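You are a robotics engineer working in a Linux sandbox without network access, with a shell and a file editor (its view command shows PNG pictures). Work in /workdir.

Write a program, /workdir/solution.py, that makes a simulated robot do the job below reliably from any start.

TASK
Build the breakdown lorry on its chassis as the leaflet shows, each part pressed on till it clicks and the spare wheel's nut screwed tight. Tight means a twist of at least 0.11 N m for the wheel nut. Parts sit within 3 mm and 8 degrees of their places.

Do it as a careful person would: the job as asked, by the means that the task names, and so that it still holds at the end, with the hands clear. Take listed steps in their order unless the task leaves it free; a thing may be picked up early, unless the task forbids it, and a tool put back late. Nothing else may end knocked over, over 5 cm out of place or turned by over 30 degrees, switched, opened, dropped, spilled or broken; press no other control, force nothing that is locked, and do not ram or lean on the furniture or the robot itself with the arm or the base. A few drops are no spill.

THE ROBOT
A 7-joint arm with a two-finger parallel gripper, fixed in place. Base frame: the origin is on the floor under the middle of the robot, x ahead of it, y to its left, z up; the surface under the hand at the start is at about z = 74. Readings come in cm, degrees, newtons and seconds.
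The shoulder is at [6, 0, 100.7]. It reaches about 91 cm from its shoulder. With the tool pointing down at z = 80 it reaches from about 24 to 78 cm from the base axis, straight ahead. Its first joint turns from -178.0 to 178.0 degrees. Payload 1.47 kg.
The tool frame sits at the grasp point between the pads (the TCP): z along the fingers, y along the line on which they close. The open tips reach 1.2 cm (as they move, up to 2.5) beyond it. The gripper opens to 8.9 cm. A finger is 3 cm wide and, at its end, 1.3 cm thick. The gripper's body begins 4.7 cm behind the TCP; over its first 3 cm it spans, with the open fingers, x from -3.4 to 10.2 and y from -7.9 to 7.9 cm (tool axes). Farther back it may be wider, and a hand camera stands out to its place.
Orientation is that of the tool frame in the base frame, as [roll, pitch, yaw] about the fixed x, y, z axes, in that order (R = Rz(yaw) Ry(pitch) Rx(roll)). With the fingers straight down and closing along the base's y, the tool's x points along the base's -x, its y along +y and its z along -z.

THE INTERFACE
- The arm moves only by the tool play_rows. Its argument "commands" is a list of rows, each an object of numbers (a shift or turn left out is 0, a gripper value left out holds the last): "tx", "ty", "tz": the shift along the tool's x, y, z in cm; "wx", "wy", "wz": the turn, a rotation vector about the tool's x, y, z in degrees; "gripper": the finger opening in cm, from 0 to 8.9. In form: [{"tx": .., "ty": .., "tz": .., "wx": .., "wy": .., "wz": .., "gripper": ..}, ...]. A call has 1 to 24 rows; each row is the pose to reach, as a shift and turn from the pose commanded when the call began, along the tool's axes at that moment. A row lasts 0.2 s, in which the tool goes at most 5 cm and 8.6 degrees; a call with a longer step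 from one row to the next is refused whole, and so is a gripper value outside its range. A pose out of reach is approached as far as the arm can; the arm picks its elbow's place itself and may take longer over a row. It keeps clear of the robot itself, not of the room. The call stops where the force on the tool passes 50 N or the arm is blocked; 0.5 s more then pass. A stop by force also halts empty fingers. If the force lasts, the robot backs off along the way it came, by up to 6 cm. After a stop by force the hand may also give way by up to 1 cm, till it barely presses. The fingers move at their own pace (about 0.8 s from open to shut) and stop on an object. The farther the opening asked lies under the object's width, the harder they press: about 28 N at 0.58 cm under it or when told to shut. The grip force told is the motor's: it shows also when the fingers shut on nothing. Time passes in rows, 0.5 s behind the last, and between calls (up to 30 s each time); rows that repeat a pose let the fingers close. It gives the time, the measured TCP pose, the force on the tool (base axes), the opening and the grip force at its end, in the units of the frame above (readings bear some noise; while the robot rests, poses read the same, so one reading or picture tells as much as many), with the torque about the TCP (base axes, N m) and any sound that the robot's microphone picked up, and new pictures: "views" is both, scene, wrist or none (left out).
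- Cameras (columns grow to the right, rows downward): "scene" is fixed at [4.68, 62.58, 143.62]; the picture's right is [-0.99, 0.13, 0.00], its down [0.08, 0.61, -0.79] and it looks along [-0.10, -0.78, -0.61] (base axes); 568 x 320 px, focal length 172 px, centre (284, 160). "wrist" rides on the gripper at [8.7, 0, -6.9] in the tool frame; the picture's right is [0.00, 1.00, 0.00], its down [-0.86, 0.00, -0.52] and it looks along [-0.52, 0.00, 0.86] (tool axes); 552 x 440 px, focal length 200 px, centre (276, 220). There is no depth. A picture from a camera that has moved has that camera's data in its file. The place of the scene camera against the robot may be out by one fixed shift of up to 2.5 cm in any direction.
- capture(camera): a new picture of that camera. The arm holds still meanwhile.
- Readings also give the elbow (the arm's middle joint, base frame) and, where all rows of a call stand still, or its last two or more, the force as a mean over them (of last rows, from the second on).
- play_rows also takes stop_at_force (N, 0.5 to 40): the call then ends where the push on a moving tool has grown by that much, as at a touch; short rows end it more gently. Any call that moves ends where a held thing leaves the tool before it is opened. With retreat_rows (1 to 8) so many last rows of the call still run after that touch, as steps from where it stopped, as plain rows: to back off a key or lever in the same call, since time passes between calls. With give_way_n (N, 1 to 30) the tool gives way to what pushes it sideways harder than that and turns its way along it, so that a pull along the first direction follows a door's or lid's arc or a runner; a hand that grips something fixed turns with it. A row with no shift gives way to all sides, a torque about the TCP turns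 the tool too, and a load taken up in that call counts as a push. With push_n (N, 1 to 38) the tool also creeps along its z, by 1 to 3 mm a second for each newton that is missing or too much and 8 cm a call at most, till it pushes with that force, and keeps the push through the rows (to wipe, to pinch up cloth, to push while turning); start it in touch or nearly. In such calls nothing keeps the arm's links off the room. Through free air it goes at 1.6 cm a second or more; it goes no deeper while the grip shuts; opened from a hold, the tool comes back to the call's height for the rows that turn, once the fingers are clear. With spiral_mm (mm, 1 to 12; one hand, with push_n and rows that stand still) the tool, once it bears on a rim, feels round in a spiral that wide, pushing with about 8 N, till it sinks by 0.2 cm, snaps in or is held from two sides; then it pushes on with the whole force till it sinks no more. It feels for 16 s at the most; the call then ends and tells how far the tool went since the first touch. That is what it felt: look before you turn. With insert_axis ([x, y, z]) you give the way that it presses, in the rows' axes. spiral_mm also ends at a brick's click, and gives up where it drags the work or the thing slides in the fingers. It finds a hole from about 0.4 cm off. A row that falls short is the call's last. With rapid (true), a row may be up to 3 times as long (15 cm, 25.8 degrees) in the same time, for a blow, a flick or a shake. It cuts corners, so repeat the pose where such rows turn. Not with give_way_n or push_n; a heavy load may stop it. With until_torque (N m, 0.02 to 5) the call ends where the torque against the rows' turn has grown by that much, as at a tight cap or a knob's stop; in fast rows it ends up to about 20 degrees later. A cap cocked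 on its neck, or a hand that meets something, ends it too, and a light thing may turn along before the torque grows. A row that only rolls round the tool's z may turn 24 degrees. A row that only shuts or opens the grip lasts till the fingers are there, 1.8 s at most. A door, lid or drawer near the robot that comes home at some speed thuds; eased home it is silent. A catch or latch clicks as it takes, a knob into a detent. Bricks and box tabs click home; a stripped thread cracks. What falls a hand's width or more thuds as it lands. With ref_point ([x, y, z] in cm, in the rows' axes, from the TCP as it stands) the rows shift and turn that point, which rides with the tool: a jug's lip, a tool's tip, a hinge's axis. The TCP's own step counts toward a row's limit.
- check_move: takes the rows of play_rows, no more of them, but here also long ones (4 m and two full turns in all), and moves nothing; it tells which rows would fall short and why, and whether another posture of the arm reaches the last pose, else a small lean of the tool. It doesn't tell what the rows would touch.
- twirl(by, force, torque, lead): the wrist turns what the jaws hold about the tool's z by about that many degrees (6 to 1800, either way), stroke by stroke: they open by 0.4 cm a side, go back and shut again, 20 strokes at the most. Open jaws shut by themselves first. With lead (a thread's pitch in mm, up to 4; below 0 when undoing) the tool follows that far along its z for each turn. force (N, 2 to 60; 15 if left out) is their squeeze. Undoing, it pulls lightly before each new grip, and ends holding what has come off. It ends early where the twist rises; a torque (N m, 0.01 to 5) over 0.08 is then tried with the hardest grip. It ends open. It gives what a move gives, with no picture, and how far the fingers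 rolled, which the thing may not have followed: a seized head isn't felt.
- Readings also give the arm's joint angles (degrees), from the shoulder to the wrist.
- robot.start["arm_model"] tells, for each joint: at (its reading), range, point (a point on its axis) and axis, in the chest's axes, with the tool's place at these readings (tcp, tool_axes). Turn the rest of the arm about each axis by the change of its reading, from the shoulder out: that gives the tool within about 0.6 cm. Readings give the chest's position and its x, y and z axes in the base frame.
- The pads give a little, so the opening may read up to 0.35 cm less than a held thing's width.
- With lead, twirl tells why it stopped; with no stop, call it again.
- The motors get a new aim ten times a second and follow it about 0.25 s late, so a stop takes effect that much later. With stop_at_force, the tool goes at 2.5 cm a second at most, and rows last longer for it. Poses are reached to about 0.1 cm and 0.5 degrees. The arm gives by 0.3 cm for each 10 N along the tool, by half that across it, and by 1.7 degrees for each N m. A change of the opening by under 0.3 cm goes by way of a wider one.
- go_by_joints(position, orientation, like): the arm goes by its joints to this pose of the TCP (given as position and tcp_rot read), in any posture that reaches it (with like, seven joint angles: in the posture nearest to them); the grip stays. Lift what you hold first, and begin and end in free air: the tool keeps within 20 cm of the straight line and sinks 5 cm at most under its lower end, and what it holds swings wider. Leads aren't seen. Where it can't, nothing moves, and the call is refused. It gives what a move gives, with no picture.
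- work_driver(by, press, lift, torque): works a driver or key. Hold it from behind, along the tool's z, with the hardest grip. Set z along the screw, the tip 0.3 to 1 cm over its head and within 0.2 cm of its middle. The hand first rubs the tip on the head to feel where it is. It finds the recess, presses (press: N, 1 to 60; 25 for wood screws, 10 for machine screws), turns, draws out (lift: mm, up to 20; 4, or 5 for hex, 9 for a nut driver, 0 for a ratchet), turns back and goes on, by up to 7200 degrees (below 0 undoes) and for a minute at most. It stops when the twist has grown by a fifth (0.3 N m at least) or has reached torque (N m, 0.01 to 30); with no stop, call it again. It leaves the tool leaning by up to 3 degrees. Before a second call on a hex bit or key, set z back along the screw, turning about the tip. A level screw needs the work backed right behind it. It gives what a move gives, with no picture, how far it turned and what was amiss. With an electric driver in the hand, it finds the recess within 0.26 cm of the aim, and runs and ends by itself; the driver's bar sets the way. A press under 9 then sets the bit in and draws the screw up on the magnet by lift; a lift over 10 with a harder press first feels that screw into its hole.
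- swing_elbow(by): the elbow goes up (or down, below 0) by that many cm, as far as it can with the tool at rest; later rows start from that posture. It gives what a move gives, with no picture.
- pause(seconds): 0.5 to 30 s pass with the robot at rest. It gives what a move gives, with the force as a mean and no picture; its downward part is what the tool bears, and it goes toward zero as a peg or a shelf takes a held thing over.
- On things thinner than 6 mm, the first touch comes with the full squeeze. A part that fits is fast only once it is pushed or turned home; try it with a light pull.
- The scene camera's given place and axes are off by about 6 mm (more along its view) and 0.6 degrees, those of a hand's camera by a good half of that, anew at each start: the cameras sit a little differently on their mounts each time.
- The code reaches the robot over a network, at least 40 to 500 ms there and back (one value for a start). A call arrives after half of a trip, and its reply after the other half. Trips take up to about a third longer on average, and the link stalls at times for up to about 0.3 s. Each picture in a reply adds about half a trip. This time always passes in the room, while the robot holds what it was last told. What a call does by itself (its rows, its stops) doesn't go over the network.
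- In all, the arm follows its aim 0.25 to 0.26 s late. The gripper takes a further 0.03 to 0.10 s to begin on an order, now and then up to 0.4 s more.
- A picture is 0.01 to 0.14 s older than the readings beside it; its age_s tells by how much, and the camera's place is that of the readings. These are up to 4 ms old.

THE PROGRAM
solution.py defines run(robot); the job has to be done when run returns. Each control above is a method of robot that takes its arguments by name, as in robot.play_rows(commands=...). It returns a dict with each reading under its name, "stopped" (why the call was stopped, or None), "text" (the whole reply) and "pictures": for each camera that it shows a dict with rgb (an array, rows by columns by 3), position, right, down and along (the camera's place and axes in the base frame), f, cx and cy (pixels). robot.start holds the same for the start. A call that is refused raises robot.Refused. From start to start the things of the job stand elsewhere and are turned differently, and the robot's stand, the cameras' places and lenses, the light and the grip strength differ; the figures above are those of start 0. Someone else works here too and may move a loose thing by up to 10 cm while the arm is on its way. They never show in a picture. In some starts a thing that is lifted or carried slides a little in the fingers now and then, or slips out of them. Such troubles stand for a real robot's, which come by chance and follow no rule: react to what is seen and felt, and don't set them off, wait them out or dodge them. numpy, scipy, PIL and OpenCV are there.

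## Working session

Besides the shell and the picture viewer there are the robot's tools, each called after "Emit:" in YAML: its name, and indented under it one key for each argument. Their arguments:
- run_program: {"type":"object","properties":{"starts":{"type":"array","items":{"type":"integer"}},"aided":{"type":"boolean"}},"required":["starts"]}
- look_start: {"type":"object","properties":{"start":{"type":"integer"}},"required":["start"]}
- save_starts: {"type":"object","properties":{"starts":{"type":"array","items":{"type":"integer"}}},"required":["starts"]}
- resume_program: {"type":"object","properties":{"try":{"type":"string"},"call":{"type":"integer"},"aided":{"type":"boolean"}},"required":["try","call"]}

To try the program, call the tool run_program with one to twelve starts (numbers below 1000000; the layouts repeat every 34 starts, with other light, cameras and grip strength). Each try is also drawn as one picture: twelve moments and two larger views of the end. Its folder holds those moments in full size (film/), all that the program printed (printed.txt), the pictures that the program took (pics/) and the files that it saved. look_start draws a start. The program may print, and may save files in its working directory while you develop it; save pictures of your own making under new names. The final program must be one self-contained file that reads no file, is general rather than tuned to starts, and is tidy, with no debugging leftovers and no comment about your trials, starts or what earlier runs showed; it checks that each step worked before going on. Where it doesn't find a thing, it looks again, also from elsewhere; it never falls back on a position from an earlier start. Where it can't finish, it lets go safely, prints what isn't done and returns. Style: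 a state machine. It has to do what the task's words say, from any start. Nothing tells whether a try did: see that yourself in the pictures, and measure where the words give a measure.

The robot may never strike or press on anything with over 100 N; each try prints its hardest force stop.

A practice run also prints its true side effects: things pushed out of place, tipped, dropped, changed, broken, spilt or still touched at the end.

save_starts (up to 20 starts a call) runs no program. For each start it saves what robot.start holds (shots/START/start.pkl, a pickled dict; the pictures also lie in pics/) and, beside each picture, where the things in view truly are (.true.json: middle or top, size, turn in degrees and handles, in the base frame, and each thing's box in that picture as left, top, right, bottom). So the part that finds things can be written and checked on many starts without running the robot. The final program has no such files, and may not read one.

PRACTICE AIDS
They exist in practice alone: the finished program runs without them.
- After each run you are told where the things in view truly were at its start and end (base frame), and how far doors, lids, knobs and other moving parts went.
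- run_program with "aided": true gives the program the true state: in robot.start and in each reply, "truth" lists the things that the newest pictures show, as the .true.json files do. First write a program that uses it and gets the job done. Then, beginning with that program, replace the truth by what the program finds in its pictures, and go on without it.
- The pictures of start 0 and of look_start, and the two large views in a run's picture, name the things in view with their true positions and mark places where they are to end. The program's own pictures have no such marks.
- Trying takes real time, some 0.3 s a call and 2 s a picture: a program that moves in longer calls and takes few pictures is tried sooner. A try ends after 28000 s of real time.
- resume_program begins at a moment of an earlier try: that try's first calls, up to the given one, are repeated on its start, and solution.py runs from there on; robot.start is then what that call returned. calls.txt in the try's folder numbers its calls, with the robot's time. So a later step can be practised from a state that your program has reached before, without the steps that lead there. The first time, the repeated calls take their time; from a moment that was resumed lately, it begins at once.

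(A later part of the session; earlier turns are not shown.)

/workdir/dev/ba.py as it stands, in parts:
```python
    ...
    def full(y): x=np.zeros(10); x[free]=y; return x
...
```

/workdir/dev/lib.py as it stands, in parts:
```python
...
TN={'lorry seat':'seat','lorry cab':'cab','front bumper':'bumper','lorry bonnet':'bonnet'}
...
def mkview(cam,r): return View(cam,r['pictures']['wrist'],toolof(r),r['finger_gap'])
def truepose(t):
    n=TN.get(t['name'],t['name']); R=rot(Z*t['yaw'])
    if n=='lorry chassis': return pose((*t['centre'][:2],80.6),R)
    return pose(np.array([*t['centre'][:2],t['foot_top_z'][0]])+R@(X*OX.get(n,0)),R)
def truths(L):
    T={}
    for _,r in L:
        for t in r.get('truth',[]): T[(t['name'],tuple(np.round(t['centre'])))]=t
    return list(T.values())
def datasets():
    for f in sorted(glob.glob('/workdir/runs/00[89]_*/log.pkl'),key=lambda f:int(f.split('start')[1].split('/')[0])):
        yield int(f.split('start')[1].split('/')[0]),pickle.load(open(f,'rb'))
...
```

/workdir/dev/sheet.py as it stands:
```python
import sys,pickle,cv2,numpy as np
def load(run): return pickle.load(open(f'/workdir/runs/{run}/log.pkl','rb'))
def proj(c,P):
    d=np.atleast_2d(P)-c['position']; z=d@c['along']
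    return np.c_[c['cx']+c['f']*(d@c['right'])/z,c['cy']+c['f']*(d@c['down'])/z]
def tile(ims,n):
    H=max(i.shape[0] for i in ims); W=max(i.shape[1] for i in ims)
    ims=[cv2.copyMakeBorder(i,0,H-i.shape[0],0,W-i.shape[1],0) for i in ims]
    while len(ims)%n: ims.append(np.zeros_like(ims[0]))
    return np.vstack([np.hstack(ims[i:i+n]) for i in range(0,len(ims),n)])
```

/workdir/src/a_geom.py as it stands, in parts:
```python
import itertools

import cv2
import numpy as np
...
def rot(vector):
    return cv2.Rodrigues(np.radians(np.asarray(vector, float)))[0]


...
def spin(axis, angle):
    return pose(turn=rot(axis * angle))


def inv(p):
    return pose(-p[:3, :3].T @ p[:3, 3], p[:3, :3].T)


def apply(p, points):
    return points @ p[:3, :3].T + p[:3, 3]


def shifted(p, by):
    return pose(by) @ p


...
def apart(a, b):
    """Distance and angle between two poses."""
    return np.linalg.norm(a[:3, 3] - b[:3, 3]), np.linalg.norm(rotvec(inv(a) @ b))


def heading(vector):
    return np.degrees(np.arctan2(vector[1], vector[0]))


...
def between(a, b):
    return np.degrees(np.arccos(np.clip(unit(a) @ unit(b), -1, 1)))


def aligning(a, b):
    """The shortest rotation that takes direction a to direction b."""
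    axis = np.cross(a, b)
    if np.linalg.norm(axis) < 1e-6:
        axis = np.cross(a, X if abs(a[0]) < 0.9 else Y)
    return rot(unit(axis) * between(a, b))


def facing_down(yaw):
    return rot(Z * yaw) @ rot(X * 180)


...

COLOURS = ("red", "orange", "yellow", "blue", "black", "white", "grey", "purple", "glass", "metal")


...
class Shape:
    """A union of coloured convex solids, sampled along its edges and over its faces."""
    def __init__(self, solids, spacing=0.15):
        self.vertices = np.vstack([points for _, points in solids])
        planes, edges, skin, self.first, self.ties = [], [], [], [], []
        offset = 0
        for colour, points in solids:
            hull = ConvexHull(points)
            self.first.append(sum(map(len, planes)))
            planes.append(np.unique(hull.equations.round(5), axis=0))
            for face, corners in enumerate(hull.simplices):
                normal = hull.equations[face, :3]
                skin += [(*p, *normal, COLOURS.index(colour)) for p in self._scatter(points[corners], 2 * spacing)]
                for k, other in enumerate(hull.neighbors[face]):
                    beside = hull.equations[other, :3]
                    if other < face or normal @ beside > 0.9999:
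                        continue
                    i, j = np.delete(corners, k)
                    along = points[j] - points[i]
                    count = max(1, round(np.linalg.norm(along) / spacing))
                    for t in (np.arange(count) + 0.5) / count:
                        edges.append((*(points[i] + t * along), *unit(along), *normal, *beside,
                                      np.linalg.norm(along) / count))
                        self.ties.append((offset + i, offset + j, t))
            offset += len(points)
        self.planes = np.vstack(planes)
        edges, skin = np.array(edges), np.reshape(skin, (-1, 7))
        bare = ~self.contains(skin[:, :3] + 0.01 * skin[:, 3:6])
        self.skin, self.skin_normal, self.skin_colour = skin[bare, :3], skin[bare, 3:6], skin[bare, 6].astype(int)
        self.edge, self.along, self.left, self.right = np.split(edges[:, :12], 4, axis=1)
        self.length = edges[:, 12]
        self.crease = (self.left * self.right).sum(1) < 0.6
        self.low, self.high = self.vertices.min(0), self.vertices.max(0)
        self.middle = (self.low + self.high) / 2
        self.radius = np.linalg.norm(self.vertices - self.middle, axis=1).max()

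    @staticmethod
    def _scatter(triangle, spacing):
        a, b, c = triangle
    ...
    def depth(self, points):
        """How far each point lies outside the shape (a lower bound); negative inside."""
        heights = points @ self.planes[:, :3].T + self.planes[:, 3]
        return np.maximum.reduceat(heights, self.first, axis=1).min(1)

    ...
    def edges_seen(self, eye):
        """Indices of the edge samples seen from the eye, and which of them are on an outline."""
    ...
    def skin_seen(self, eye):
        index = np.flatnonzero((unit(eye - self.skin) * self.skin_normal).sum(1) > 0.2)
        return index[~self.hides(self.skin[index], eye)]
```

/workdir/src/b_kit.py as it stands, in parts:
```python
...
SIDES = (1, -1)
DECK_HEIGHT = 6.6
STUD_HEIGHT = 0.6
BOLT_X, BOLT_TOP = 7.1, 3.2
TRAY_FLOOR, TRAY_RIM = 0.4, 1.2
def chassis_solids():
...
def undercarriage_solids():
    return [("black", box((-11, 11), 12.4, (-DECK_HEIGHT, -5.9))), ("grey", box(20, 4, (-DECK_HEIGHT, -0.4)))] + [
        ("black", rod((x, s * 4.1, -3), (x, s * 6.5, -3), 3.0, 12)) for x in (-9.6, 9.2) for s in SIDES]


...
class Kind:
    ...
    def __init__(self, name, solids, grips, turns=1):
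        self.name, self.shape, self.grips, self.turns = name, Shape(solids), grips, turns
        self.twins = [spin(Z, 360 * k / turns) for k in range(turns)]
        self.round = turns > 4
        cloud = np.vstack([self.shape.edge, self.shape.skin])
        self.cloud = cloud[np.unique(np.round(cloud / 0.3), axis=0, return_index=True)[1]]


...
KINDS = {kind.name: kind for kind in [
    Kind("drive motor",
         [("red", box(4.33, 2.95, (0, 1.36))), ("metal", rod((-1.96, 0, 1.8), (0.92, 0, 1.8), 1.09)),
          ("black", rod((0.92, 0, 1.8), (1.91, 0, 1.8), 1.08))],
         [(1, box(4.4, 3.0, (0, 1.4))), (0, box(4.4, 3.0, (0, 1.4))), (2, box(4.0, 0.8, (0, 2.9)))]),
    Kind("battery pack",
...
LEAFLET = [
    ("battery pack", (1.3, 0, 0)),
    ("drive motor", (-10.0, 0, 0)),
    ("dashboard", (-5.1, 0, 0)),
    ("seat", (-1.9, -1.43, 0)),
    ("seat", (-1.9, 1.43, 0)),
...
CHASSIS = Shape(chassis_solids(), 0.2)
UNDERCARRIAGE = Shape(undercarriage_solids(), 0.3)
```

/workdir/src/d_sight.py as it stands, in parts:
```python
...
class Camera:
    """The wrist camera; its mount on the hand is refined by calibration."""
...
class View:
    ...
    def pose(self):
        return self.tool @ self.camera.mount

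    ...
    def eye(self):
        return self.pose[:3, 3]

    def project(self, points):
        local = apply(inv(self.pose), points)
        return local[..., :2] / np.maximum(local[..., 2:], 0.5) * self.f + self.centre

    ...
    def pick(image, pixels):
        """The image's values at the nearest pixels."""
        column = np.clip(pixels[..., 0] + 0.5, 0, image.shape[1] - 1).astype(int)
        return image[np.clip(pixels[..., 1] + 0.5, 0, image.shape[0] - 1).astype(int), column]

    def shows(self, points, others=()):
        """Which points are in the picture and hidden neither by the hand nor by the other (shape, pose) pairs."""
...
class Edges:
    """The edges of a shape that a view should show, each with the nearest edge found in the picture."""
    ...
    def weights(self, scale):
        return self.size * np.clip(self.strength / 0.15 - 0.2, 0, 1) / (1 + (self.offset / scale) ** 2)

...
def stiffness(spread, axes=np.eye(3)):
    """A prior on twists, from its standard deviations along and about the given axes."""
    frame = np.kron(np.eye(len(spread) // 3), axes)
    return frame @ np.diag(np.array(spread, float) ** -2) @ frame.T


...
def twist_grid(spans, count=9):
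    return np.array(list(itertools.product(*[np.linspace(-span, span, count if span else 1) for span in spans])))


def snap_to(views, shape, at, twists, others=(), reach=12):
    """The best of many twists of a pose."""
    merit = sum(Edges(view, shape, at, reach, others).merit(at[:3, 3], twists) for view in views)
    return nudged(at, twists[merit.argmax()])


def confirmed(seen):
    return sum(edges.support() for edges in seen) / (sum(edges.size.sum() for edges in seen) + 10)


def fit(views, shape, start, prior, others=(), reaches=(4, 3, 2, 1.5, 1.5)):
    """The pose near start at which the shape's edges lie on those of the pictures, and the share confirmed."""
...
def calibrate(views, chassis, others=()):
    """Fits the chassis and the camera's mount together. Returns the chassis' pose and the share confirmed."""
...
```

View /workdir/dev/v.png

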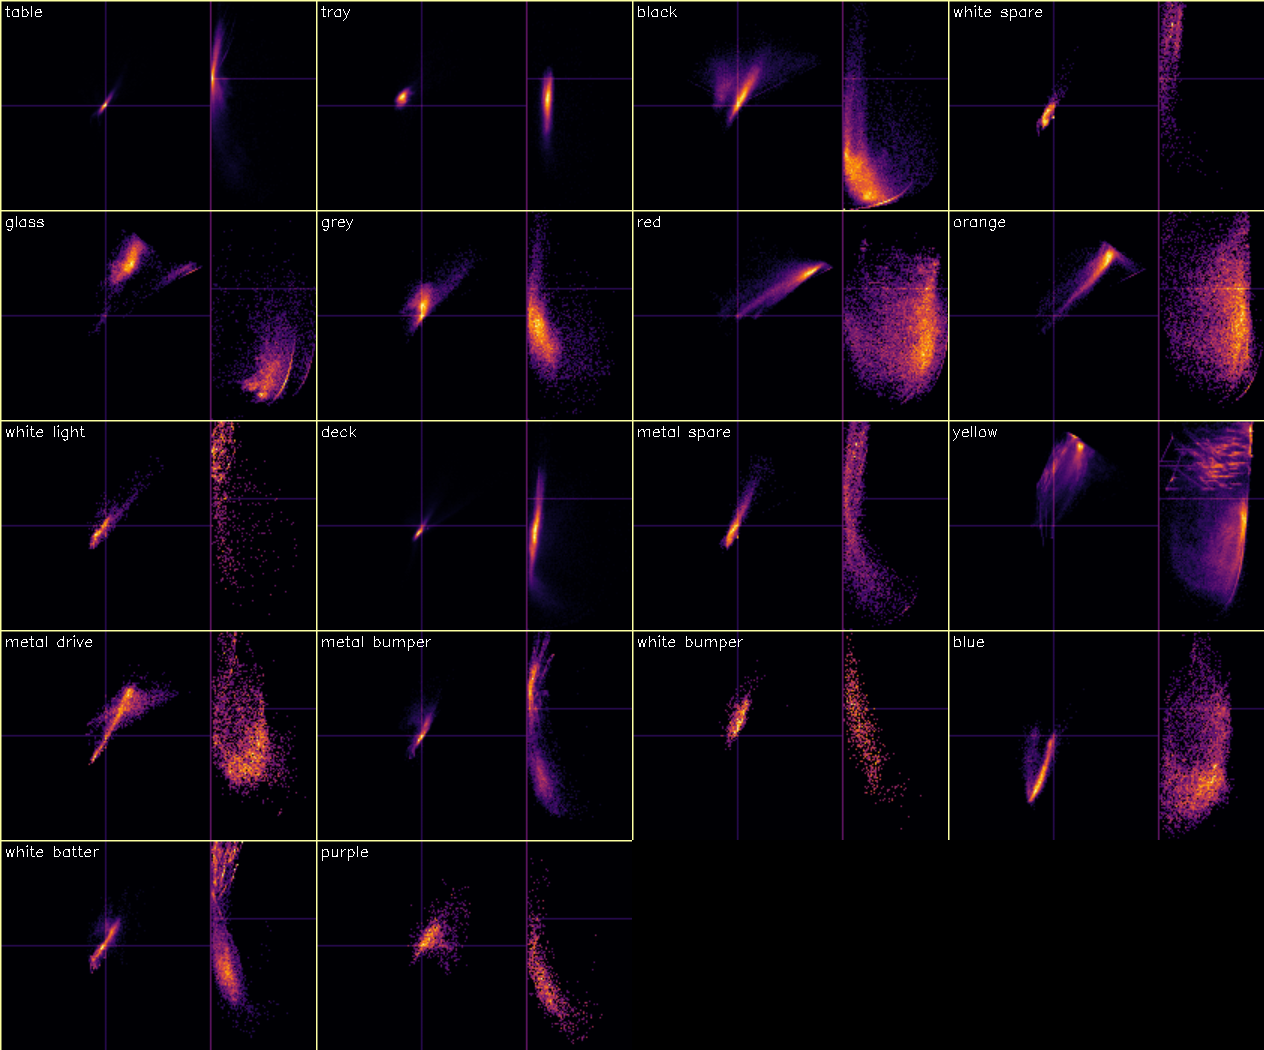

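```bash
cd /workdir; python - <<'E'
s=open('src/a_geom.py').read()
s=s.replace('''import itertools
''','''import itertools
from functools import cached_property
''')
s=s.replace('''COLOURS = ("red", "orange", "yellow", "blue", "black", "white", "grey", "purple", "glass", "metal")
''','''# Each paint as a streak in the chroma plane (red - green, yellow - blue; the table is neutral):
# its two ends, its width, its range of brightness against the table, and how telling a match is.
PAINTS = {
    "red": ((0.22, 0.14), (0.76, 0.46), 0.06, (0.2, 2.0), 1.0),
    "orange": ((0.2, 0.21), (0.57, 0.58), 0.07, (0.3, 2.0), 1.0),
    "yellow": ((0.0, 0.35), (0.2, 0.74), 0.13, (0.42, 2.5), 1.0),
    "blue": ((-0.05, -0.14), (-0.22, -0.58), 0.08, (0.1, 2.0), 1.0),
    "black": ((-0.04, 0.0), (0.1, 0.28), 0.13, (-1, 0.45), 1.0),
    "glass": ((0.1, 0.4), (0.5, 0.42), 0.2, (-1, 0.5), 1.0),
    "purple": ((0.04, 0.0), (0.25, 0.15), 0.1, (0.2, 0.85), 1.0),
    "grey": ((-0.03, -0.08), (0.1, 0.25), 0.07, (0.35, 0.9), 0.8),
    "white": ((-0.1, -0.18), (0.1, 0.22), 0.06, (0.4, 3.0), 0.7),
    "metal": ((-0.08, -0.15), (0.2, 0.35), 0.08, (0.3, 3.0), 0.7),
    "tray": ((-0.19, 0.05), (-0.15, 0.2), 0.055, (0.3, 1.3), 1.0),
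    "table": ((-0.04, -0.06), (0.06, 0.1), 0.05, (0.55, 1.6), 1.0),
}
COLOURS = list(PAINTS)
''')
s+='''
    @cached_property
    def aspects(self):
        """For directions all round: the direction, a few edge samples, their run, a few face samples, their paint."""
        heights, turns = np.linspace(-0.99, 0.99, 140), np.arange(140) * 2.39996
        directions = np.c_[np.sqrt(1 - heights ** 2)[:, None] * np.c_[np.cos(turns), np.sin(turns)], heights]
        edges, faces = [], []
        for direction in directions:
            index, outline = self.edges_seen(self.middle + 35 * direction)
            edges.append(index[evenly(self.length[index] * np.where(outline, 1, 0.4), 28)])
            index = self.skin_seen(self.middle + 35 * direction)
            faces.append(index[evenly(self.skin_normal[index] @ direction + 0.3, 20)])
        edges, faces = np.array(edges), np.array(faces)
        return directions, self.edge[edges], self.along[edges], self.skin[faces], self.skin_colour[faces]
'''
s=s.replace('''def facing_down(yaw):''','''def evenly(weights, count):
    """Indices spread over the weights in proportion."""
    return np.searchsorted(np.cumsum(weights), (np.arange(count) + 0.5) / count * weights.sum())


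def facing_down(yaw):''')
open('src/a_geom.py','w').write(s)

s=open('src/d_sight.py').read()
s=s.replace('''    def project(self, points):''','''    @cached_property
    def paints(self):
        """How well each pixel matches each paint, taking the table for neutral."""
        r, g, b = np.moveaxis(self.log[::4, ::4], 2, 0)
        neutral = (self.free[::4, ::4] > 0) & (r - b < 0.5) & (np.abs(g - (r + b) / 2 - 0.03) < 0.09) & (g > 4.5)
        white = np.median(self.rgb[::4, ::4][neutral], axis=0) if neutral.sum() > 200 else np.array([190, 168, 138])
        r, g, b = np.moveaxis((np.exp(self.log) - 25) / white.astype(np.float32), 2, 0)
        light = np.maximum(np.maximum(r, g), b)
        chroma = (r - g + 1j * ((r + g) / 2 - b)) / (light + 0.08)
        maps = []
        for near, far, width, (dark, bright), worth in PAINTS.values():
            near, run = complex(*near), complex(*far) - complex(*near)
            place = (chroma - near) / run
            off = np.abs(place - np.clip(place.real, 0, 1)) * abs(run) / width
            maps.append(worth * np.exp(-off ** 2 / 2) * np.clip(np.minimum(light - dark, bright - light) * 4 + 0.7, 0, 1))
        maps = np.array(maps, np.float32)
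        glare = self.rgb.min(2) > 225
        maps[:, glare] = np.maximum(maps[:, glare], 0.5)
        return maps

    @cached_property
    def grain(self):
        """The strength and doubled angle of the edges near each pixel, as a complex number."""
        gradient = (cv2.Sobel(self.log, -1, 1, 0) + 1j * cv2.Sobel(self.log, -1, 0, 1)) / 8
        square, power = (gradient ** 2).sum(2), (np.abs(gradient) ** 2).sum(2)
        real, imaginary, power = (cv2.GaussianBlur(layer, (0, 0), 1.0) for layer in (square.real, square.imag, power))
        return (real + 1j * imaginary) / (power + 0.05 ** 2)

    def project(self, points):''')
open('src/d_sight.py','w').write(s)

s=open('src/b_kit.py').read()
s=s.replace('''DECK_HEIGHT = 6.6
''','''TABLE = 74.0
DECK_HEIGHT = 6.6
''')
s=s.replace('''        self.cloud = cloud[np.unique(np.round(cloud / 0.3), axis=0, return_index=True)[1]]
''','''        self.cloud = thinned(cloud, 0.3)

    @cached_property
    def rests(self):
        """The poses in which it can lie on a level surface at the origin; upright comes first."""
        hull = ConvexHull(self.shape.vertices)
        centre = self.shape.skin.mean(0)
        rests = [np.eye(4)]
        for plane in sorted(hull.equations, key=lambda plane: -plane[:3] @ centre - plane[3]):
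            turn = aligning(plane[:3], -Z)
            points = (self.shape.vertices - centre) @ turn.T
            foot = ConvexHull(points[points[:, 2] < points[:, 2].min() + 0.03, :2], qhull_options="QJ")
            steady = foot.equations[:, 2].max() < (0.05 * points[:, 2].min() if not self.round else 0)
            if steady and all(between(plane[:3], -(rest @ twin)[2, :3]) > 20 for rest in rests for twin in self.twins):
                rests.append(pose(-Z * (self.shape.vertices @ turn[2]).min(), turn))
        return rests
''')
s=s.replace('''        cloud = np.vstack([self.shape.edge, self.shape.skin])
        self.cloud = thinned(cloud, 0.3)
''','''        self.cloud = self.shape.cloud
''')
s=s.replace('''UNDERCARRIAGE = Shape(undercarriage_solids(), 0.3)
''','''UNDERCARRIAGE = Shape(undercarriage_solids(), 0.3)
CHASSIS_OUTLINE = Shape(chassis_solids()[:1] + undercarriage_solids()[2:], 0.4)
''')
open('src/b_kit.py','w').write(s)
s=open('src/a_geom.py').read()
s=s.replace('''        self.radius = np.linalg.norm(self.vertices - self.middle, axis=1).max()
''','''        self.radius = np.linalg.norm(self.vertices - self.middle, axis=1).max()
        cloud = np.vstack([self.edge, self.skin])
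        self.cloud = cloud[np.unique(np.round(cloud / 0.35), axis=0, return_index=True)[1]]
''')
s=s.replace('''planes, edges, skin, self.first, self.ties = [], [], [], [], []
        offset = 0
''','''planes, edges, skin, self.first = [], [], [], []
''').replace('''                        self.ties.append((offset + i, offset + j, t))
            offset += len(points)
''','')
open('src/a_geom.py','w').write(s)
E
cat > dev/t_rest.py <<'E'
from lib import *
for k in KINDS.values():
    t0=time.time(); k.shape.aspects
    print(k.name,len(k.cloud),len(k.shape.edge),len(k.shape.skin),'%.1fs'%(time.time()-t0),[(np.round(r[2,:3],2).tolist()) for r in k.rests])
M=pickle.load(open('/workdir/dev/mounts.pkl','rb')); ims=[]
for s,L in datasets():
    if s not in(0,13,16,28): continue
    cam=Camera(); cam.mount,ch=M[s]; v=[mkview(cam,r) for t,r in L if t=='survey'][2 if s!=16 else 3]; t0=time.time(); P=v.paints; g=v.grain; print(time.time()-t0,g.dtype)
    pal=np.array([[0,0,255],[0,128,255],[0,255,255],[255,0,0],[60,60,60],[0,80,80],[200,0,200],[120,120,120],[255,255,255],[255,255,200],[0,160,0],[180,180,180]])
    ims+=[v.rgb[:350,:,::-1],(pal[P.argmax(0)]*P.max(0)[...,None]).astype(np.uint8)[:350],cv2.cvtColor((np.abs(g)*255*v.free).astype(np.uint8),8)[:350]]
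cv2.imwrite('/workdir/dev/v.png',tile(ims,3))
E
python dev/t_rest.py
```

```text
drive motor 529 1048 668 0.2s [[0.0, 0.0, 1.0], [0.0, -0.88, -0.47], [-0.0, 0.88, -0.47], [0.0, -1.0, 0.0], [0.0, 1.0, 0.0], [-1.0, 0.0, 0.0], [1.0, 0.0, 0.0]]
battery pack 392 396 541 0.1s [[0.0, 0.0, 1.0], [-0.0, 0.0, -1.0], [1.0, 0.0, 0.02], [0.0, -1.0, 0.02]]
dashboard 365 320 580 0.1s [[0.0, 0.0, 1.0], [1.0, 0.0, 0.0], [-0.96, 0.0, 0.28], [-0.0, -0.31, -0.95], [0.0, 1.0, 0.0], [0.0, -1.0, 0.0]]
seat 284 660 416 0.1s [[0.0, 0.0, 1.0], [-1.0, 0.0, 0.0], [0.89, 0.0, -0.45], [0.0, -1.0, -0.0], [0.0, 1.0, -0.0]]
cab 2140 1404 3114 0.4s [[0.0, 0.0, 1.0], [1.0, 0.0, 0.01], [-1.0, 0.0, 0.0], [-0.18, 0.0, -0.98], [0.0, -1.0, 0.01], [0.0, 1.0, 0.01], [0.32, 0.0, -0.95]]
bumper 449 456 723 0.1s [[0.0, 0.0, 1.0], [-0.0, 0.0, -1.0], [-1.0, 0.0, 0.0], [1.0, 0.0, 0.0], [0.86, 0.0, 0.51], [0.0, -1.0, 0.0], [0.0, 1.0, 0.0]]
bonnet 1324 704 1941 0.2s [[0.0, 0.0, 1.0], [-0.0, 0.0, -1.0], [0.0, 1.0, 0.0], [0.0, -1.0, 0.0], [-1.0, 0.0, 0.0], [1.0, 0.0, 0.0]]
spare wheel 789 1596 954 0.3s [[0.0, 0.0, 1.0], [-0.0, 0.0, -1.0], [-0.92, -0.38, -0.0]]
wheel nut 182 480 241 0.1s [[0.0, 0.0, 1.0], [-0.0, 0.0, -1.0], [0.99, -0.13, -0.0]]
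light bar 311 948 425 0.3s [[0.0, 0.0, 1.0], [1.0, 0.0, 0.0], [-0.0, 0.0, -1.0], [0.0, 0.98, -0.18]]
exhaust stack 331 1196 446 0.2s [[0.0, 0.0, 1.0], [0.0, -1.0, -0.04], [-0.0, 0.0, -1.0]]
crane post 529 1172 767 0.4s [[0.0, 0.0, 1.0], [0.0, 0.99, -0.15], [0.99, 0.0, -0.15], [-0.0, 0.0, -1.0]]
crane jib 608 804 842 0.2s [[0.0, 0.0, 1.0], [0.0, -0.99, -0.13], [0.0, 0.99, -0.13], [0.7, 0.0, -0.72], [-0.94, 0.0, 0.34], [-0.54, 0.0, -0.84]]
0.09174561500549316 complex64
0.2765939235687256 complex64
0.26537203788757324 complex64
0.13573217391967773 complex64
```

View /workdir/dev/v.png

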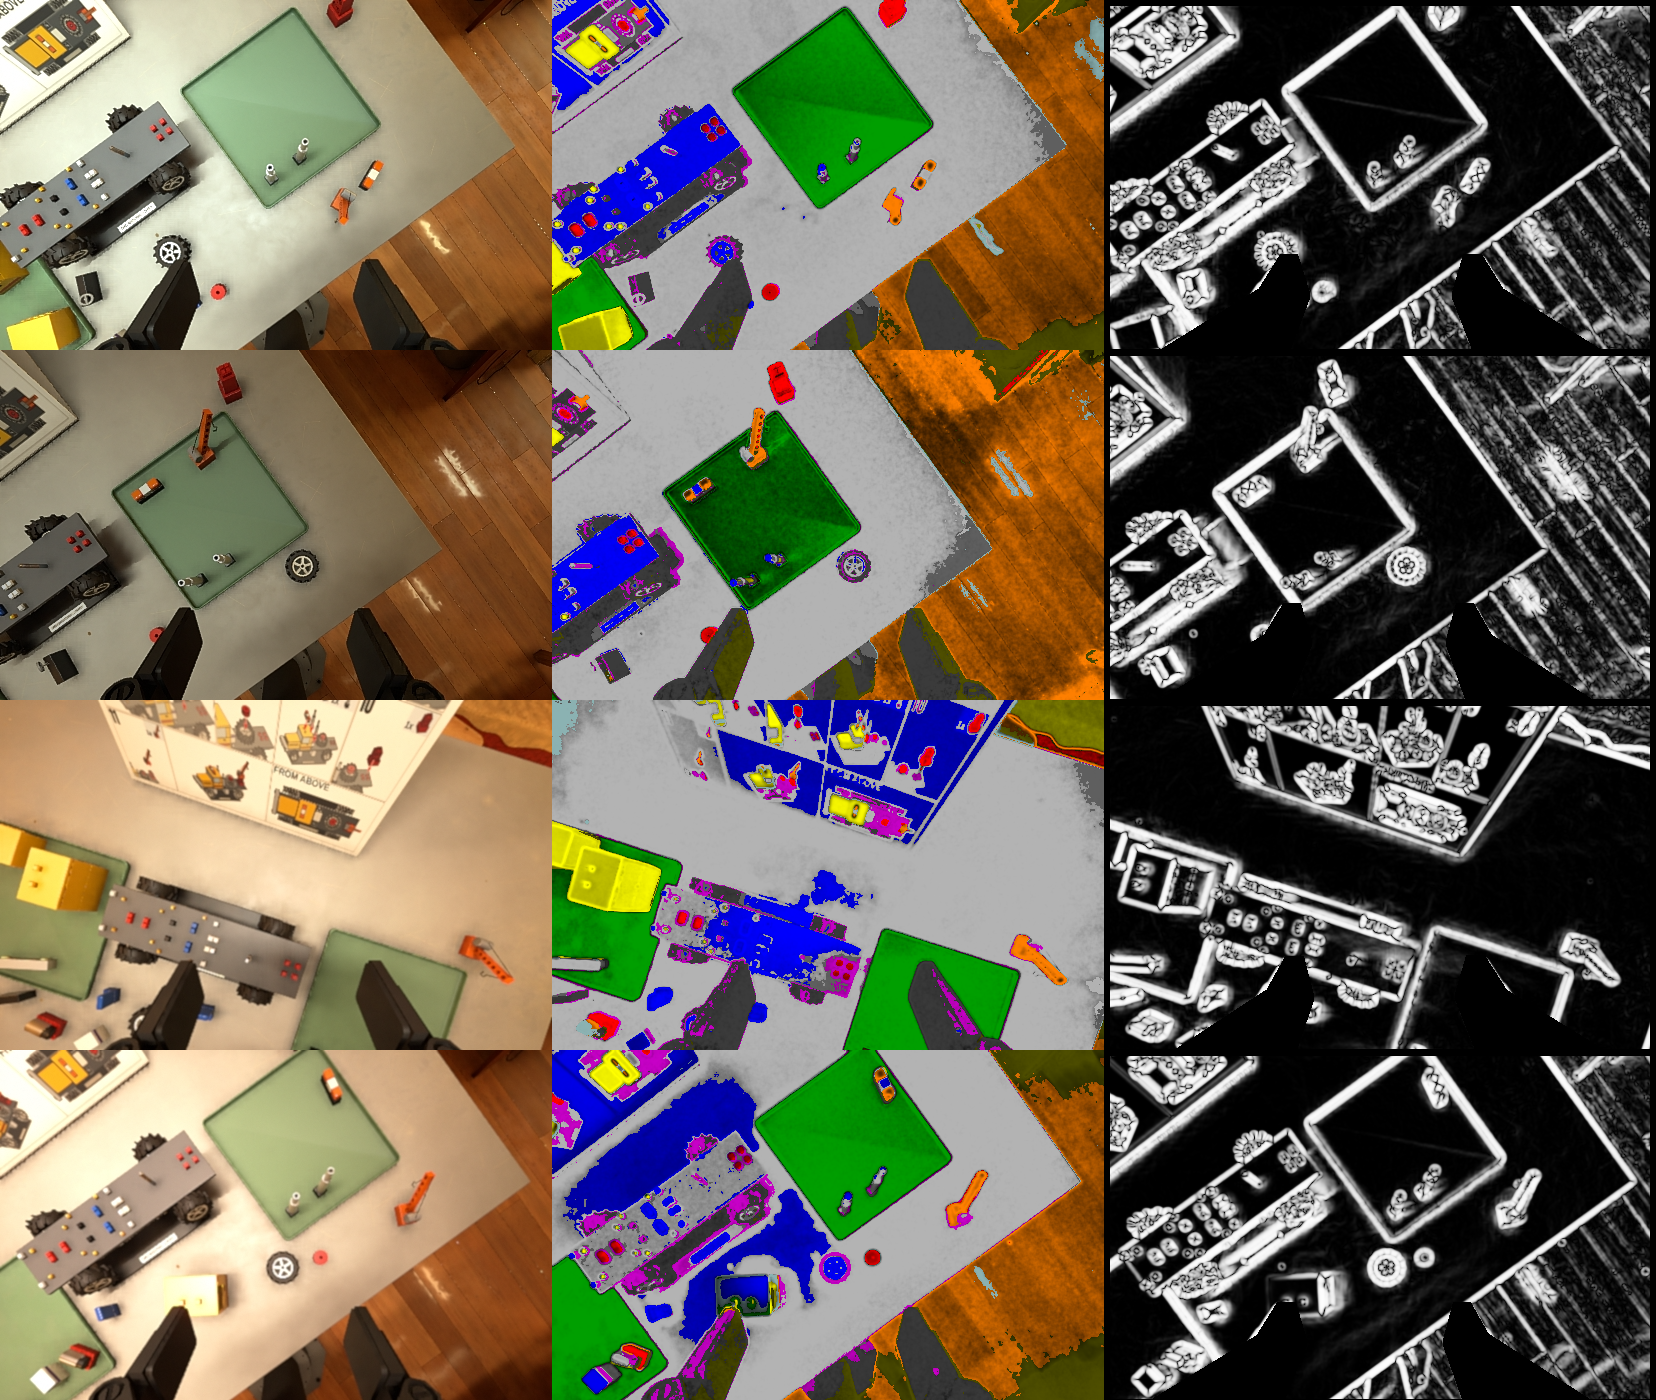

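```bash
cd /workdir; sed -i 's/"blue": ((-0.05, -0.14), (-0.22, -0.58), 0.08/"blue": ((-0.08, -0.27), (-0.22, -0.58), 0.08/; s/(0.55, 1.6), 1.0),/(0.42, 1.6), 1.0),/' src/a_geom.py; sed -i 's/power + 0.05 \*\* 2/power + 0.08 ** 2/' src/d_sight.py
cat >> src/d_sight.py <<'E'

def judge(views, shape, at, others=()):
    """How well the pictures bear out a shape at a pose, from 0 to 1, and how many pixels of edge they show of it."""
    seen = [Edges(view, shape, at, 1.5, others) for view in views]
    match = weight = 0
    for view in views:
        index = shape.skin_seen(apply(inv(at), view.eye))
        points = apply(at, shape.skin[index])
        shown, sight = view.shows(points, others), view.eye - points
        size = (sight * (shape.skin_normal[index] @ at[:3, :3].T)).sum(1) / np.linalg.norm(sight, axis=1) ** 3 * shown
        match += size @ view.pick(np.moveaxis(view.paints, 0, 2), view.project(points))[range(len(index)), shape.skin_colour[index]]
        weight += size.sum()
    return 0.6 * confirmed(seen) + 0.4 * match / (weight + 1e-6), sum(edges.size.sum() for edges in seen)


def likeness(view, clear, shape, turn, places):
    """A quick verdict on a shape in one attitude at many places: the sum of matches and the count of samples."""
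    directions, edges, runs, faces, paints = shape.aspects
    local = (view.pose[:3, :3].T @ turn).astype(np.float32)
    origins = apply(inv(view.pose), places).astype(np.float32)
    aspect = ((origins + local @ shape.middle) @ local @ directions.T).argmin(1)
    points = (np.concatenate([edges, faces], 1).astype(np.float32) @ local.T)[aspect] + origins[:, None]
    flat = points[..., :2] / np.maximum(points[..., 2:], 1)
    height, width = clear.shape
    column, row = np.moveaxis((flat * view.f + (view.centre + 0.5).astype(np.float32)).astype(np.int32), 2, 0)
    pixel = np.clip(row, 0, height - 1) * width + np.clip(column, 0, width - 1)
    count = edges.shape[1]
    run = (runs.astype(np.float32) @ local.T)[aspect]
    run = run[..., 0] + 1j * run[..., 1] - (flat[:, :count, 0] + 1j * flat[:, :count, 1]) * run[..., 2]
    on_edge = -(view.grain.take(pixel[:, :count]) * run.conj() ** 2).real / (np.abs(run) ** 2 + 1e-3)
    on_face = view.paints.take(paints[aspect] * height * width + pixel[:, count:])
    shown = clear.take(pixel)
    return (np.c_[on_edge, on_face] * shown).sum(1), shown.sum(1)


def likely_poses(sights, shape, rests, yaws, cells, count):
    """The best few poses of a shape over cells of a surface. A sight is a view, its clear pixels and its cells."""
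    poses, merits = [], []
    for rest, yaw in itertools.product(rests, yaws):
        at = spin(Z, yaw) @ rest
        at[:2, 3] -= apply(at, shape.middle)[:2]
        total, samples = np.zeros(len(cells)), np.full(len(cells), 12.0)
        for view, clear, mine in sights:
            matches, shown = likeness(view, clear, shape, at[:3, :3], cells[mine] + at[:3, 3])
            total[mine] += matches
            samples[mine] += shown
        poses.append(at)
        merits.append(total / samples)
    merits, found = np.array(merits), []
    turns = np.array(poses)[:, :3, :3]
    for _ in range(count):
        attitude, cell = np.unravel_index(merits.argmax(), merits.shape)
        found.append((merits[attitude, cell], shifted(poses[attitude], cells[cell])))
        alike = (turns * turns[attitude]).sum((1, 2)) > 1 + 2 * np.cos(np.radians(40))
        near = np.linalg.norm(cells - cells[cell], axis=1) < 0.5 * shape.radius + 0.5
        merits[np.ix_(alike, near)] = -1
        merits[:, near] -= 0.025
    return [at for merit, at in found if merit > max(0.3, found[0][0] - 0.25)]
E
cat > src/e_bench.py <<'E'


# ----------------------------------------------------------------- the bench

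CELL = 0.6
GRID = np.stack(np.meshgrid(np.arange(-20, 105, CELL), np.arange(-100, 100, CELL), [TABLE], indexing="ij"), -1)[:, :, 0]
SEEN = 0.55


class Part:
    """A loose part, with the score of its latest sighting."""

    def __init__(self, kind, at, score=0.0):
        self.kind, self.at, self.score = kind, at, score

    @property
    def middle(self):
        return apply(self.at, self.kind.shape.middle)

    @property
    def body(self):
        return self.kind.shape, self.at

    def overlaps(self, other):
        if np.linalg.norm(self.middle - other.middle) > self.kind.shape.radius + other.kind.shape.radius:
            return False
        return any((a.kind.shape.depth(apply(inv(a.at) @ b.at, b.kind.cloud)) < 0.1).mean() > 0.15
                   for a, b in ((self, other), (other, self)))


def largest_patches(mask, least_area):
    """Convex outlines, in grid indices, of the patches of a mask; the largest comes first."""
    mask = cv2.morphologyEx(mask.astype(np.uint8), cv2.MORPH_OPEN, np.ones((3, 3), np.uint8))
    outlines = [cv2.convexHull(o) for o in cv2.findContours(mask, cv2.RETR_EXTERNAL, cv2.CHAIN_APPROX_SIMPLE)[0]]
    return sorted([o for o in outlines if cv2.contourArea(o) * CELL ** 2 > least_area], key=cv2.contourArea)[::-1]


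class Bench:
    """What is known of the table: the trays, the chassis with what is mounted on it, and the loose parts."""

    def __init__(self):
        self.chassis, self.table = None, None
        self.trays, self.mounted, self.loose = [], [], []

    # ---- what stands where

    def lorry(self):
        if self.chassis is None:
            return []
        return [(CHASSIS, self.chassis), (UNDERCARRIAGE, self.chassis)] + [
            (kind.shape, self.chassis @ place) for kind, place in self.mounted]

    def bodies(self, but=None):
        return self.lorry() + [part.body for part in self.loose if part is not but]

    def floor(self, points):
        on_tray = np.zeros(points.shape[:-1], bool)
        for at, half in self.trays:
            on_tray |= (np.abs(apply(inv(at), points)[..., :2]) < half - 0.4).all(-1)
        return TABLE + TRAY_FLOOR * on_tray

    def by_leaflet(self, points):
        """The leaflet stands behind the lorry."""
        local = apply(inv(self.chassis), points)
        behind = -np.sign(inv(self.chassis)[1, 3]) * local[..., 1]
        return (behind > 19 + 0.25 * (points[..., 2] - TABLE)) & (np.abs(local[..., 0]) < 30) & (points[..., 2] < 103)

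    # ---- reading the pictures

    def clear_pixels(self, view, bodies):
        clear = view.free.copy()
        for shape, at in bodies:
            for corners in shape.solids:
                cv2.fillConvexPoly(clear, cv2.convexHull(view.project(apply(at, corners)).astype(np.int32)), 0)
        return clear

    def plan_view(self, views, layer, height=0.0, bodies=()):
        """A layer of the pictures laid on the table and averaged; zero where none of them shows it."""
        total, weight = np.zeros(GRID.shape[:2]), np.full(GRID.shape[:2], 1e-12)
        for view in views:
            pixels = view.project(GRID + height * Z)
            share = view.pick(self.clear_pixels(view, bodies), pixels) / ((GRID - view.eye) ** 2).sum(2) ** 2
            total, weight = total + share * view.pick(layer(view), pixels), weight + share
        return total / weight

    def find_table(self, views):
        green, neutral = COLOURS.index("tray"), COLOURS.index("table")
        patches = largest_patches(self.plan_view(views, lambda view: view.paints[[green, neutral]].max(0)) > 0.4, 1000)
        if not patches:
            return False
        self.table = cv2.fillConvexPoly(np.zeros(GRID.shape[:2], np.uint8), patches[0], 1) > 0
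        greenness = self.plan_view(views, lambda view: view.paints[green] - view.paints[neutral], 0.8, self.lorry())
        self.trays = []
        for outline in largest_patches((greenness > 0) & self.table, 200):
            (column, row), size, angle = cv2.minAreaRect(outline)
            centre = GRID[0, 0] + CELL * np.array([row, column, 0])
            self.trays.append((pose(centre, rot(Z * (90 - angle))), CELL * (np.array(size) + 0.5) / 2))
        return True

    def sights(self, views, cells, bodies):
        """Each view with its clear pixels and the cells for which it is among the three nearest."""
        clear = [self.clear_pixels(view, bodies) for view in views]
        distance = np.array([np.where(view.pick(mask, view.project(cells + Z)), np.linalg.norm(cells - view.eye, axis=1), np.inf)
                             for view, mask in zip(views, clear)])
        chosen = (distance <= np.sort(distance, axis=0)[min(2, len(views) - 1)]) & (distance < 65)
        return [(view, mask, np.flatnonzero(mine)) for view, mask, mine in zip(views, clear, chosen) if mine.any()]

    @staticmethod
    def best_views(views, point, count=3):
        shown = [view for view in views if view.shows(point[None])[0] and np.linalg.norm(view.eye - point) < 65]
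        return sorted(shown, key=lambda view: np.linalg.norm(view.eye - point))[:count]

    def find_chassis(self, views):
        inner = cv2.erode(self.table.astype(np.uint8), np.ones((15, 15), np.uint8)) > 0
        dark = self.plan_view(views, lambda view: view.paints[COLOURS.index("black")], 3)
        cells = GRID[::2, ::2][(inner & (cv2.blur(dark, (45, 45)) > 0.06))[::2, ::2]] + DECK_HEIGHT * Z
        if not len(cells):
            return False
        found = []
        for at in likely_poses(self.sights(views, cells, []), CHASSIS_OUTLINE, [np.eye(4)], range(0, 180, 4), cells, 3):
            near = self.best_views(views, at[:3, 3])
            for turn in (0, 180):
                guess = snap_to(near, CHASSIS, at @ spin(Z, turn), twist_grid((1.2, 1.2, 0, 0, 0, 3)))
                guess = fit(near, CHASSIS, guess, stiffness((1, 1, 0.001, 0.01, 0.01, 3)))[0]
                found.append((judge(near, CHASSIS, guess)[0] + judge(near, CHASSIS_OUTLINE, guess)[0], guess))
        self.chassis = max(found, key=lambda pair: pair[0])[1] if found else None
        return bool(found)

    def busy_cells(self, views, bodies):
        """Cells of the table on which all the pictures show something that is not yet accounted for."""
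        def busy(view):
            plain = view.paints[[COLOURS.index("tray"), COLOURS.index("table")]].max(0)
            return cv2.dilate(np.maximum(1.5 * np.abs(view.grain), 1 - 2 * plain).clip(0, 1), np.ones((5, 5)))

        cells = GRID[(self.plan_view(views, busy, 1.0, bodies) > 0.6) & self.table]
        cells = cells[~self.by_leaflet(cells)]
        cells[:, 2] = self.floor(cells)
        return cells

    def sighting(self, views, kind, at, others):
        """A part fitted near a rough pose in which it lies flat."""
        near = self.best_views(views, apply(at, kind.shape.middle))
        if not near:
            return Part(kind, at)
        at = snap_to(near, kind.shape, at, twist_grid((0.5, 0.5, 0, 0, 0, 9), 5), others, 6)
        at = fit(near, kind.shape, at, stiffness((1, 1, 0.003, 0.02, 0.02, 5)), others, (3, 2, 1.5))[0]
        return Part(kind, at, judge(near, kind.shape, at, others)[0])

    def find_parts(self, views, wanted, toppled):
        """Adds to the loose parts those of the wanted kinds that the pictures show; returns the kinds left."""
        wanted, bodies = list(wanted), self.bodies()
        cells = self.busy_cells(views, bodies)
        if not len(cells):
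            return wanted
        sights, found = self.sights(views, cells, bodies), []
        for kind in sorted(set(wanted), key=lambda kind: kind.name):
            span = 360 if toppled else 360 // kind.turns
            yaws = np.arange(0, span, 10 if kind.shape.radius > 4 else 15 if not kind.round or toppled else 360)
            count = 3 + 2 * wanted.count(kind) + 3 * toppled
            for at in likely_poses(sights, kind.shape, kind.rests if toppled else kind.rests[:1], yaws, cells, count):
                found.append(self.sighting(views, kind, at, bodies))
        for part in sorted(found, key=lambda part: -part.score):
            if part.score > SEEN and part.kind in wanted and not any(map(part.overlaps, self.loose)):
                self.loose.append(part)
                wanted.remove(part.kind)
        self.found = found
        return wanted
E
sed -i 's/        self.vertices = np.vstack(\[points for _, points in solids\])/        self.solids = [points for _, points in solids]\n        self.vertices = np.vstack(self.solids)/' src/a_geom.py
cat > dev/t_find.py <<'E'
from lib import *
only=list(map(int,sys.argv[1:]))
def perr(k,a,b):
    e=[(np.linalg.norm(apply(a,k.shape.middle)-apply(b,k.shape.middle)),0 if k.round and a[2,2]>.9 else apart(a@t,b)[1]) for t in k.twins]; return min(e,key=lambda e:e[1])
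for s,L in datasets():
    if only and s not in only: continue
    cam=Camera(); S=[mkview(cam,r) for t,r in L if t=='survey']; C=[mkview(cam,r) for t,r in L if t=='cal']; T=truths(L)
    ch=truepose([t for t in T if t['name']=='lorry chassis'][0]); B=Bench(); t0=time.time()
    B.find_table(S); B.find_chassis(S); t1=time.time(); e=apart(B.chassis,ch)
    B.chassis,sup=calibrate(C,B.chassis); B.find_table(S); t2=time.time()
    tr=[min((np.linalg.norm(a[:2,3]-t['centre'][:2]),*(2*h),(heading(a[:,0])-t['yaw']+45)%90-45) for a,h in B.trays) for t in T if 'tray' in t['name']]
    left=B.find_parts(S+C,[KINDS[n] for n,_ in LEAFLET],False); t3=time.time(); F=B.found
    if left: left=B.find_parts(S+C,left,True)
    print(s,'chassis',np.array(e),'%.2f'%sup,'trays',len(B.trays),np.array(tr).round(1).tolist(),'t %.0f %.0f %.0f %.0f'%(t1-t0,t2-t1,t3-t2,time.time()-t3),'left',[k.name for k in left],'min score %.2f'%min(p.score for p in B.loose))
    TP=[(KINDS[TN.get(t['name'],t['name'])],truepose(t),t) for t in T if TN.get(t['name'],t['name']) in KINDS]
    for k,p,t in TP:
        c=[(perr(k,q.at,p),q.score,q.at[2,2]) for q in B.loose if q.kind is k]
        if c and (min(c)[0][0]>.3 or min(c)[0][1]>6): print('   ',k.name,np.array(min(c)[0]),'score %.2f up %.2f'%min(c)[1:],'tilt',t['tilt'])
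    fp=[(round(float(q.score),2),q.kind.name) for q in F if not any(k is q.kind and perr(k,q.at,p)[0]<2.5 for k,p,t in TP)]
    print('    false',sorted(fp)[::-1][:4],' weakest',sorted((round(float(q.score),2),q.kind.name) for q in B.loose)[:3])
E
OPENBLAS_NUM_THREADS=1 python dev/t_find.py 0 12 19 28
```

```text
0 chassis [0.1  0.13] 0.83 trays 2 [[0.1, 24.9, 26.1, 0.0], [0.1, 26.1, 24.9, 0.0]] t 7 6 20 5 left [] min score 0.62
    exhaust stack [0.05 6.05] score 0.67 up 1.00 tilt 0
    exhaust stack [5.95 5.05] score 0.67 up 1.00 tilt 0
    false [(0.68, 'wheel nut'), (0.54, 'bumper'), (0.53, 'light bar'), (0.49, 'drive motor')]  weakest [(0.62, 'exhaust stack'), (0.67, 'exhaust stack'), (0.68, 'spare wheel')]
12 chassis [0.39 0.09] 0.80 trays 2 [[0.3, 26.1, 24.9, 0.0], [0.1, 24.9, 26.1, 0.0]] t 3 5 17 5 left [] min score 0.58
    light bar [ 0.13 90.  ] score 0.69 up -0.00 tilt 96
    false [(0.71, 'dashboard'), (0.68, 'wheel nut'), (0.63, 'wheel nut'), (0.55, 'bumper')]  weakest [(0.58, 'exhaust stack'), (0.61, 'wheel nut'), (0.63, 'exhaust stack')]
19 chassis [0.13 0.14] 0.81 trays 2 [[0.1, 26.1, 24.9, 0.0], [0.1, 26.1, 24.9, 0.0]] t 2 9 17 0 left [] min score 0.58
    dashboard [51.53 81.1 ] score 0.58 up 1.00 tilt 75
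    false [(0.65, 'wheel nut'), (0.6, 'wheel nut'), (0.6, 'bonnet'), (0.59, 'bonnet')]  weakest [(0.58, 'dashboard'), (0.6, 'wheel nut'), (0.63, 'light bar')]
28 chassis [0.21 0.19] 0.72 trays 2 [[0.1, 26.1, 24.3, 0.0], [0.1, 24.9, 26.1, 0.0]] t 3 9 17 0 left [] min score 0.56
    bumper [  0.22 179.89] score 0.59 up 1.00 tilt 0
    exhaust stack [ 0.1  10.85] score 0.61 up 1.00 tilt 0
    exhaust stack [0.1  7.22] score 0.56 up 1.00 tilt 0
    false [(0.66, 'wheel nut'), (0.63, 'wheel nut'), (0.54, 'bumper'), (0.49, 'dashboard')]  weakest [(0.56, 'exhaust stack'), (0.57, 'dashboard'), (0.57, 'spare wheel')]
```

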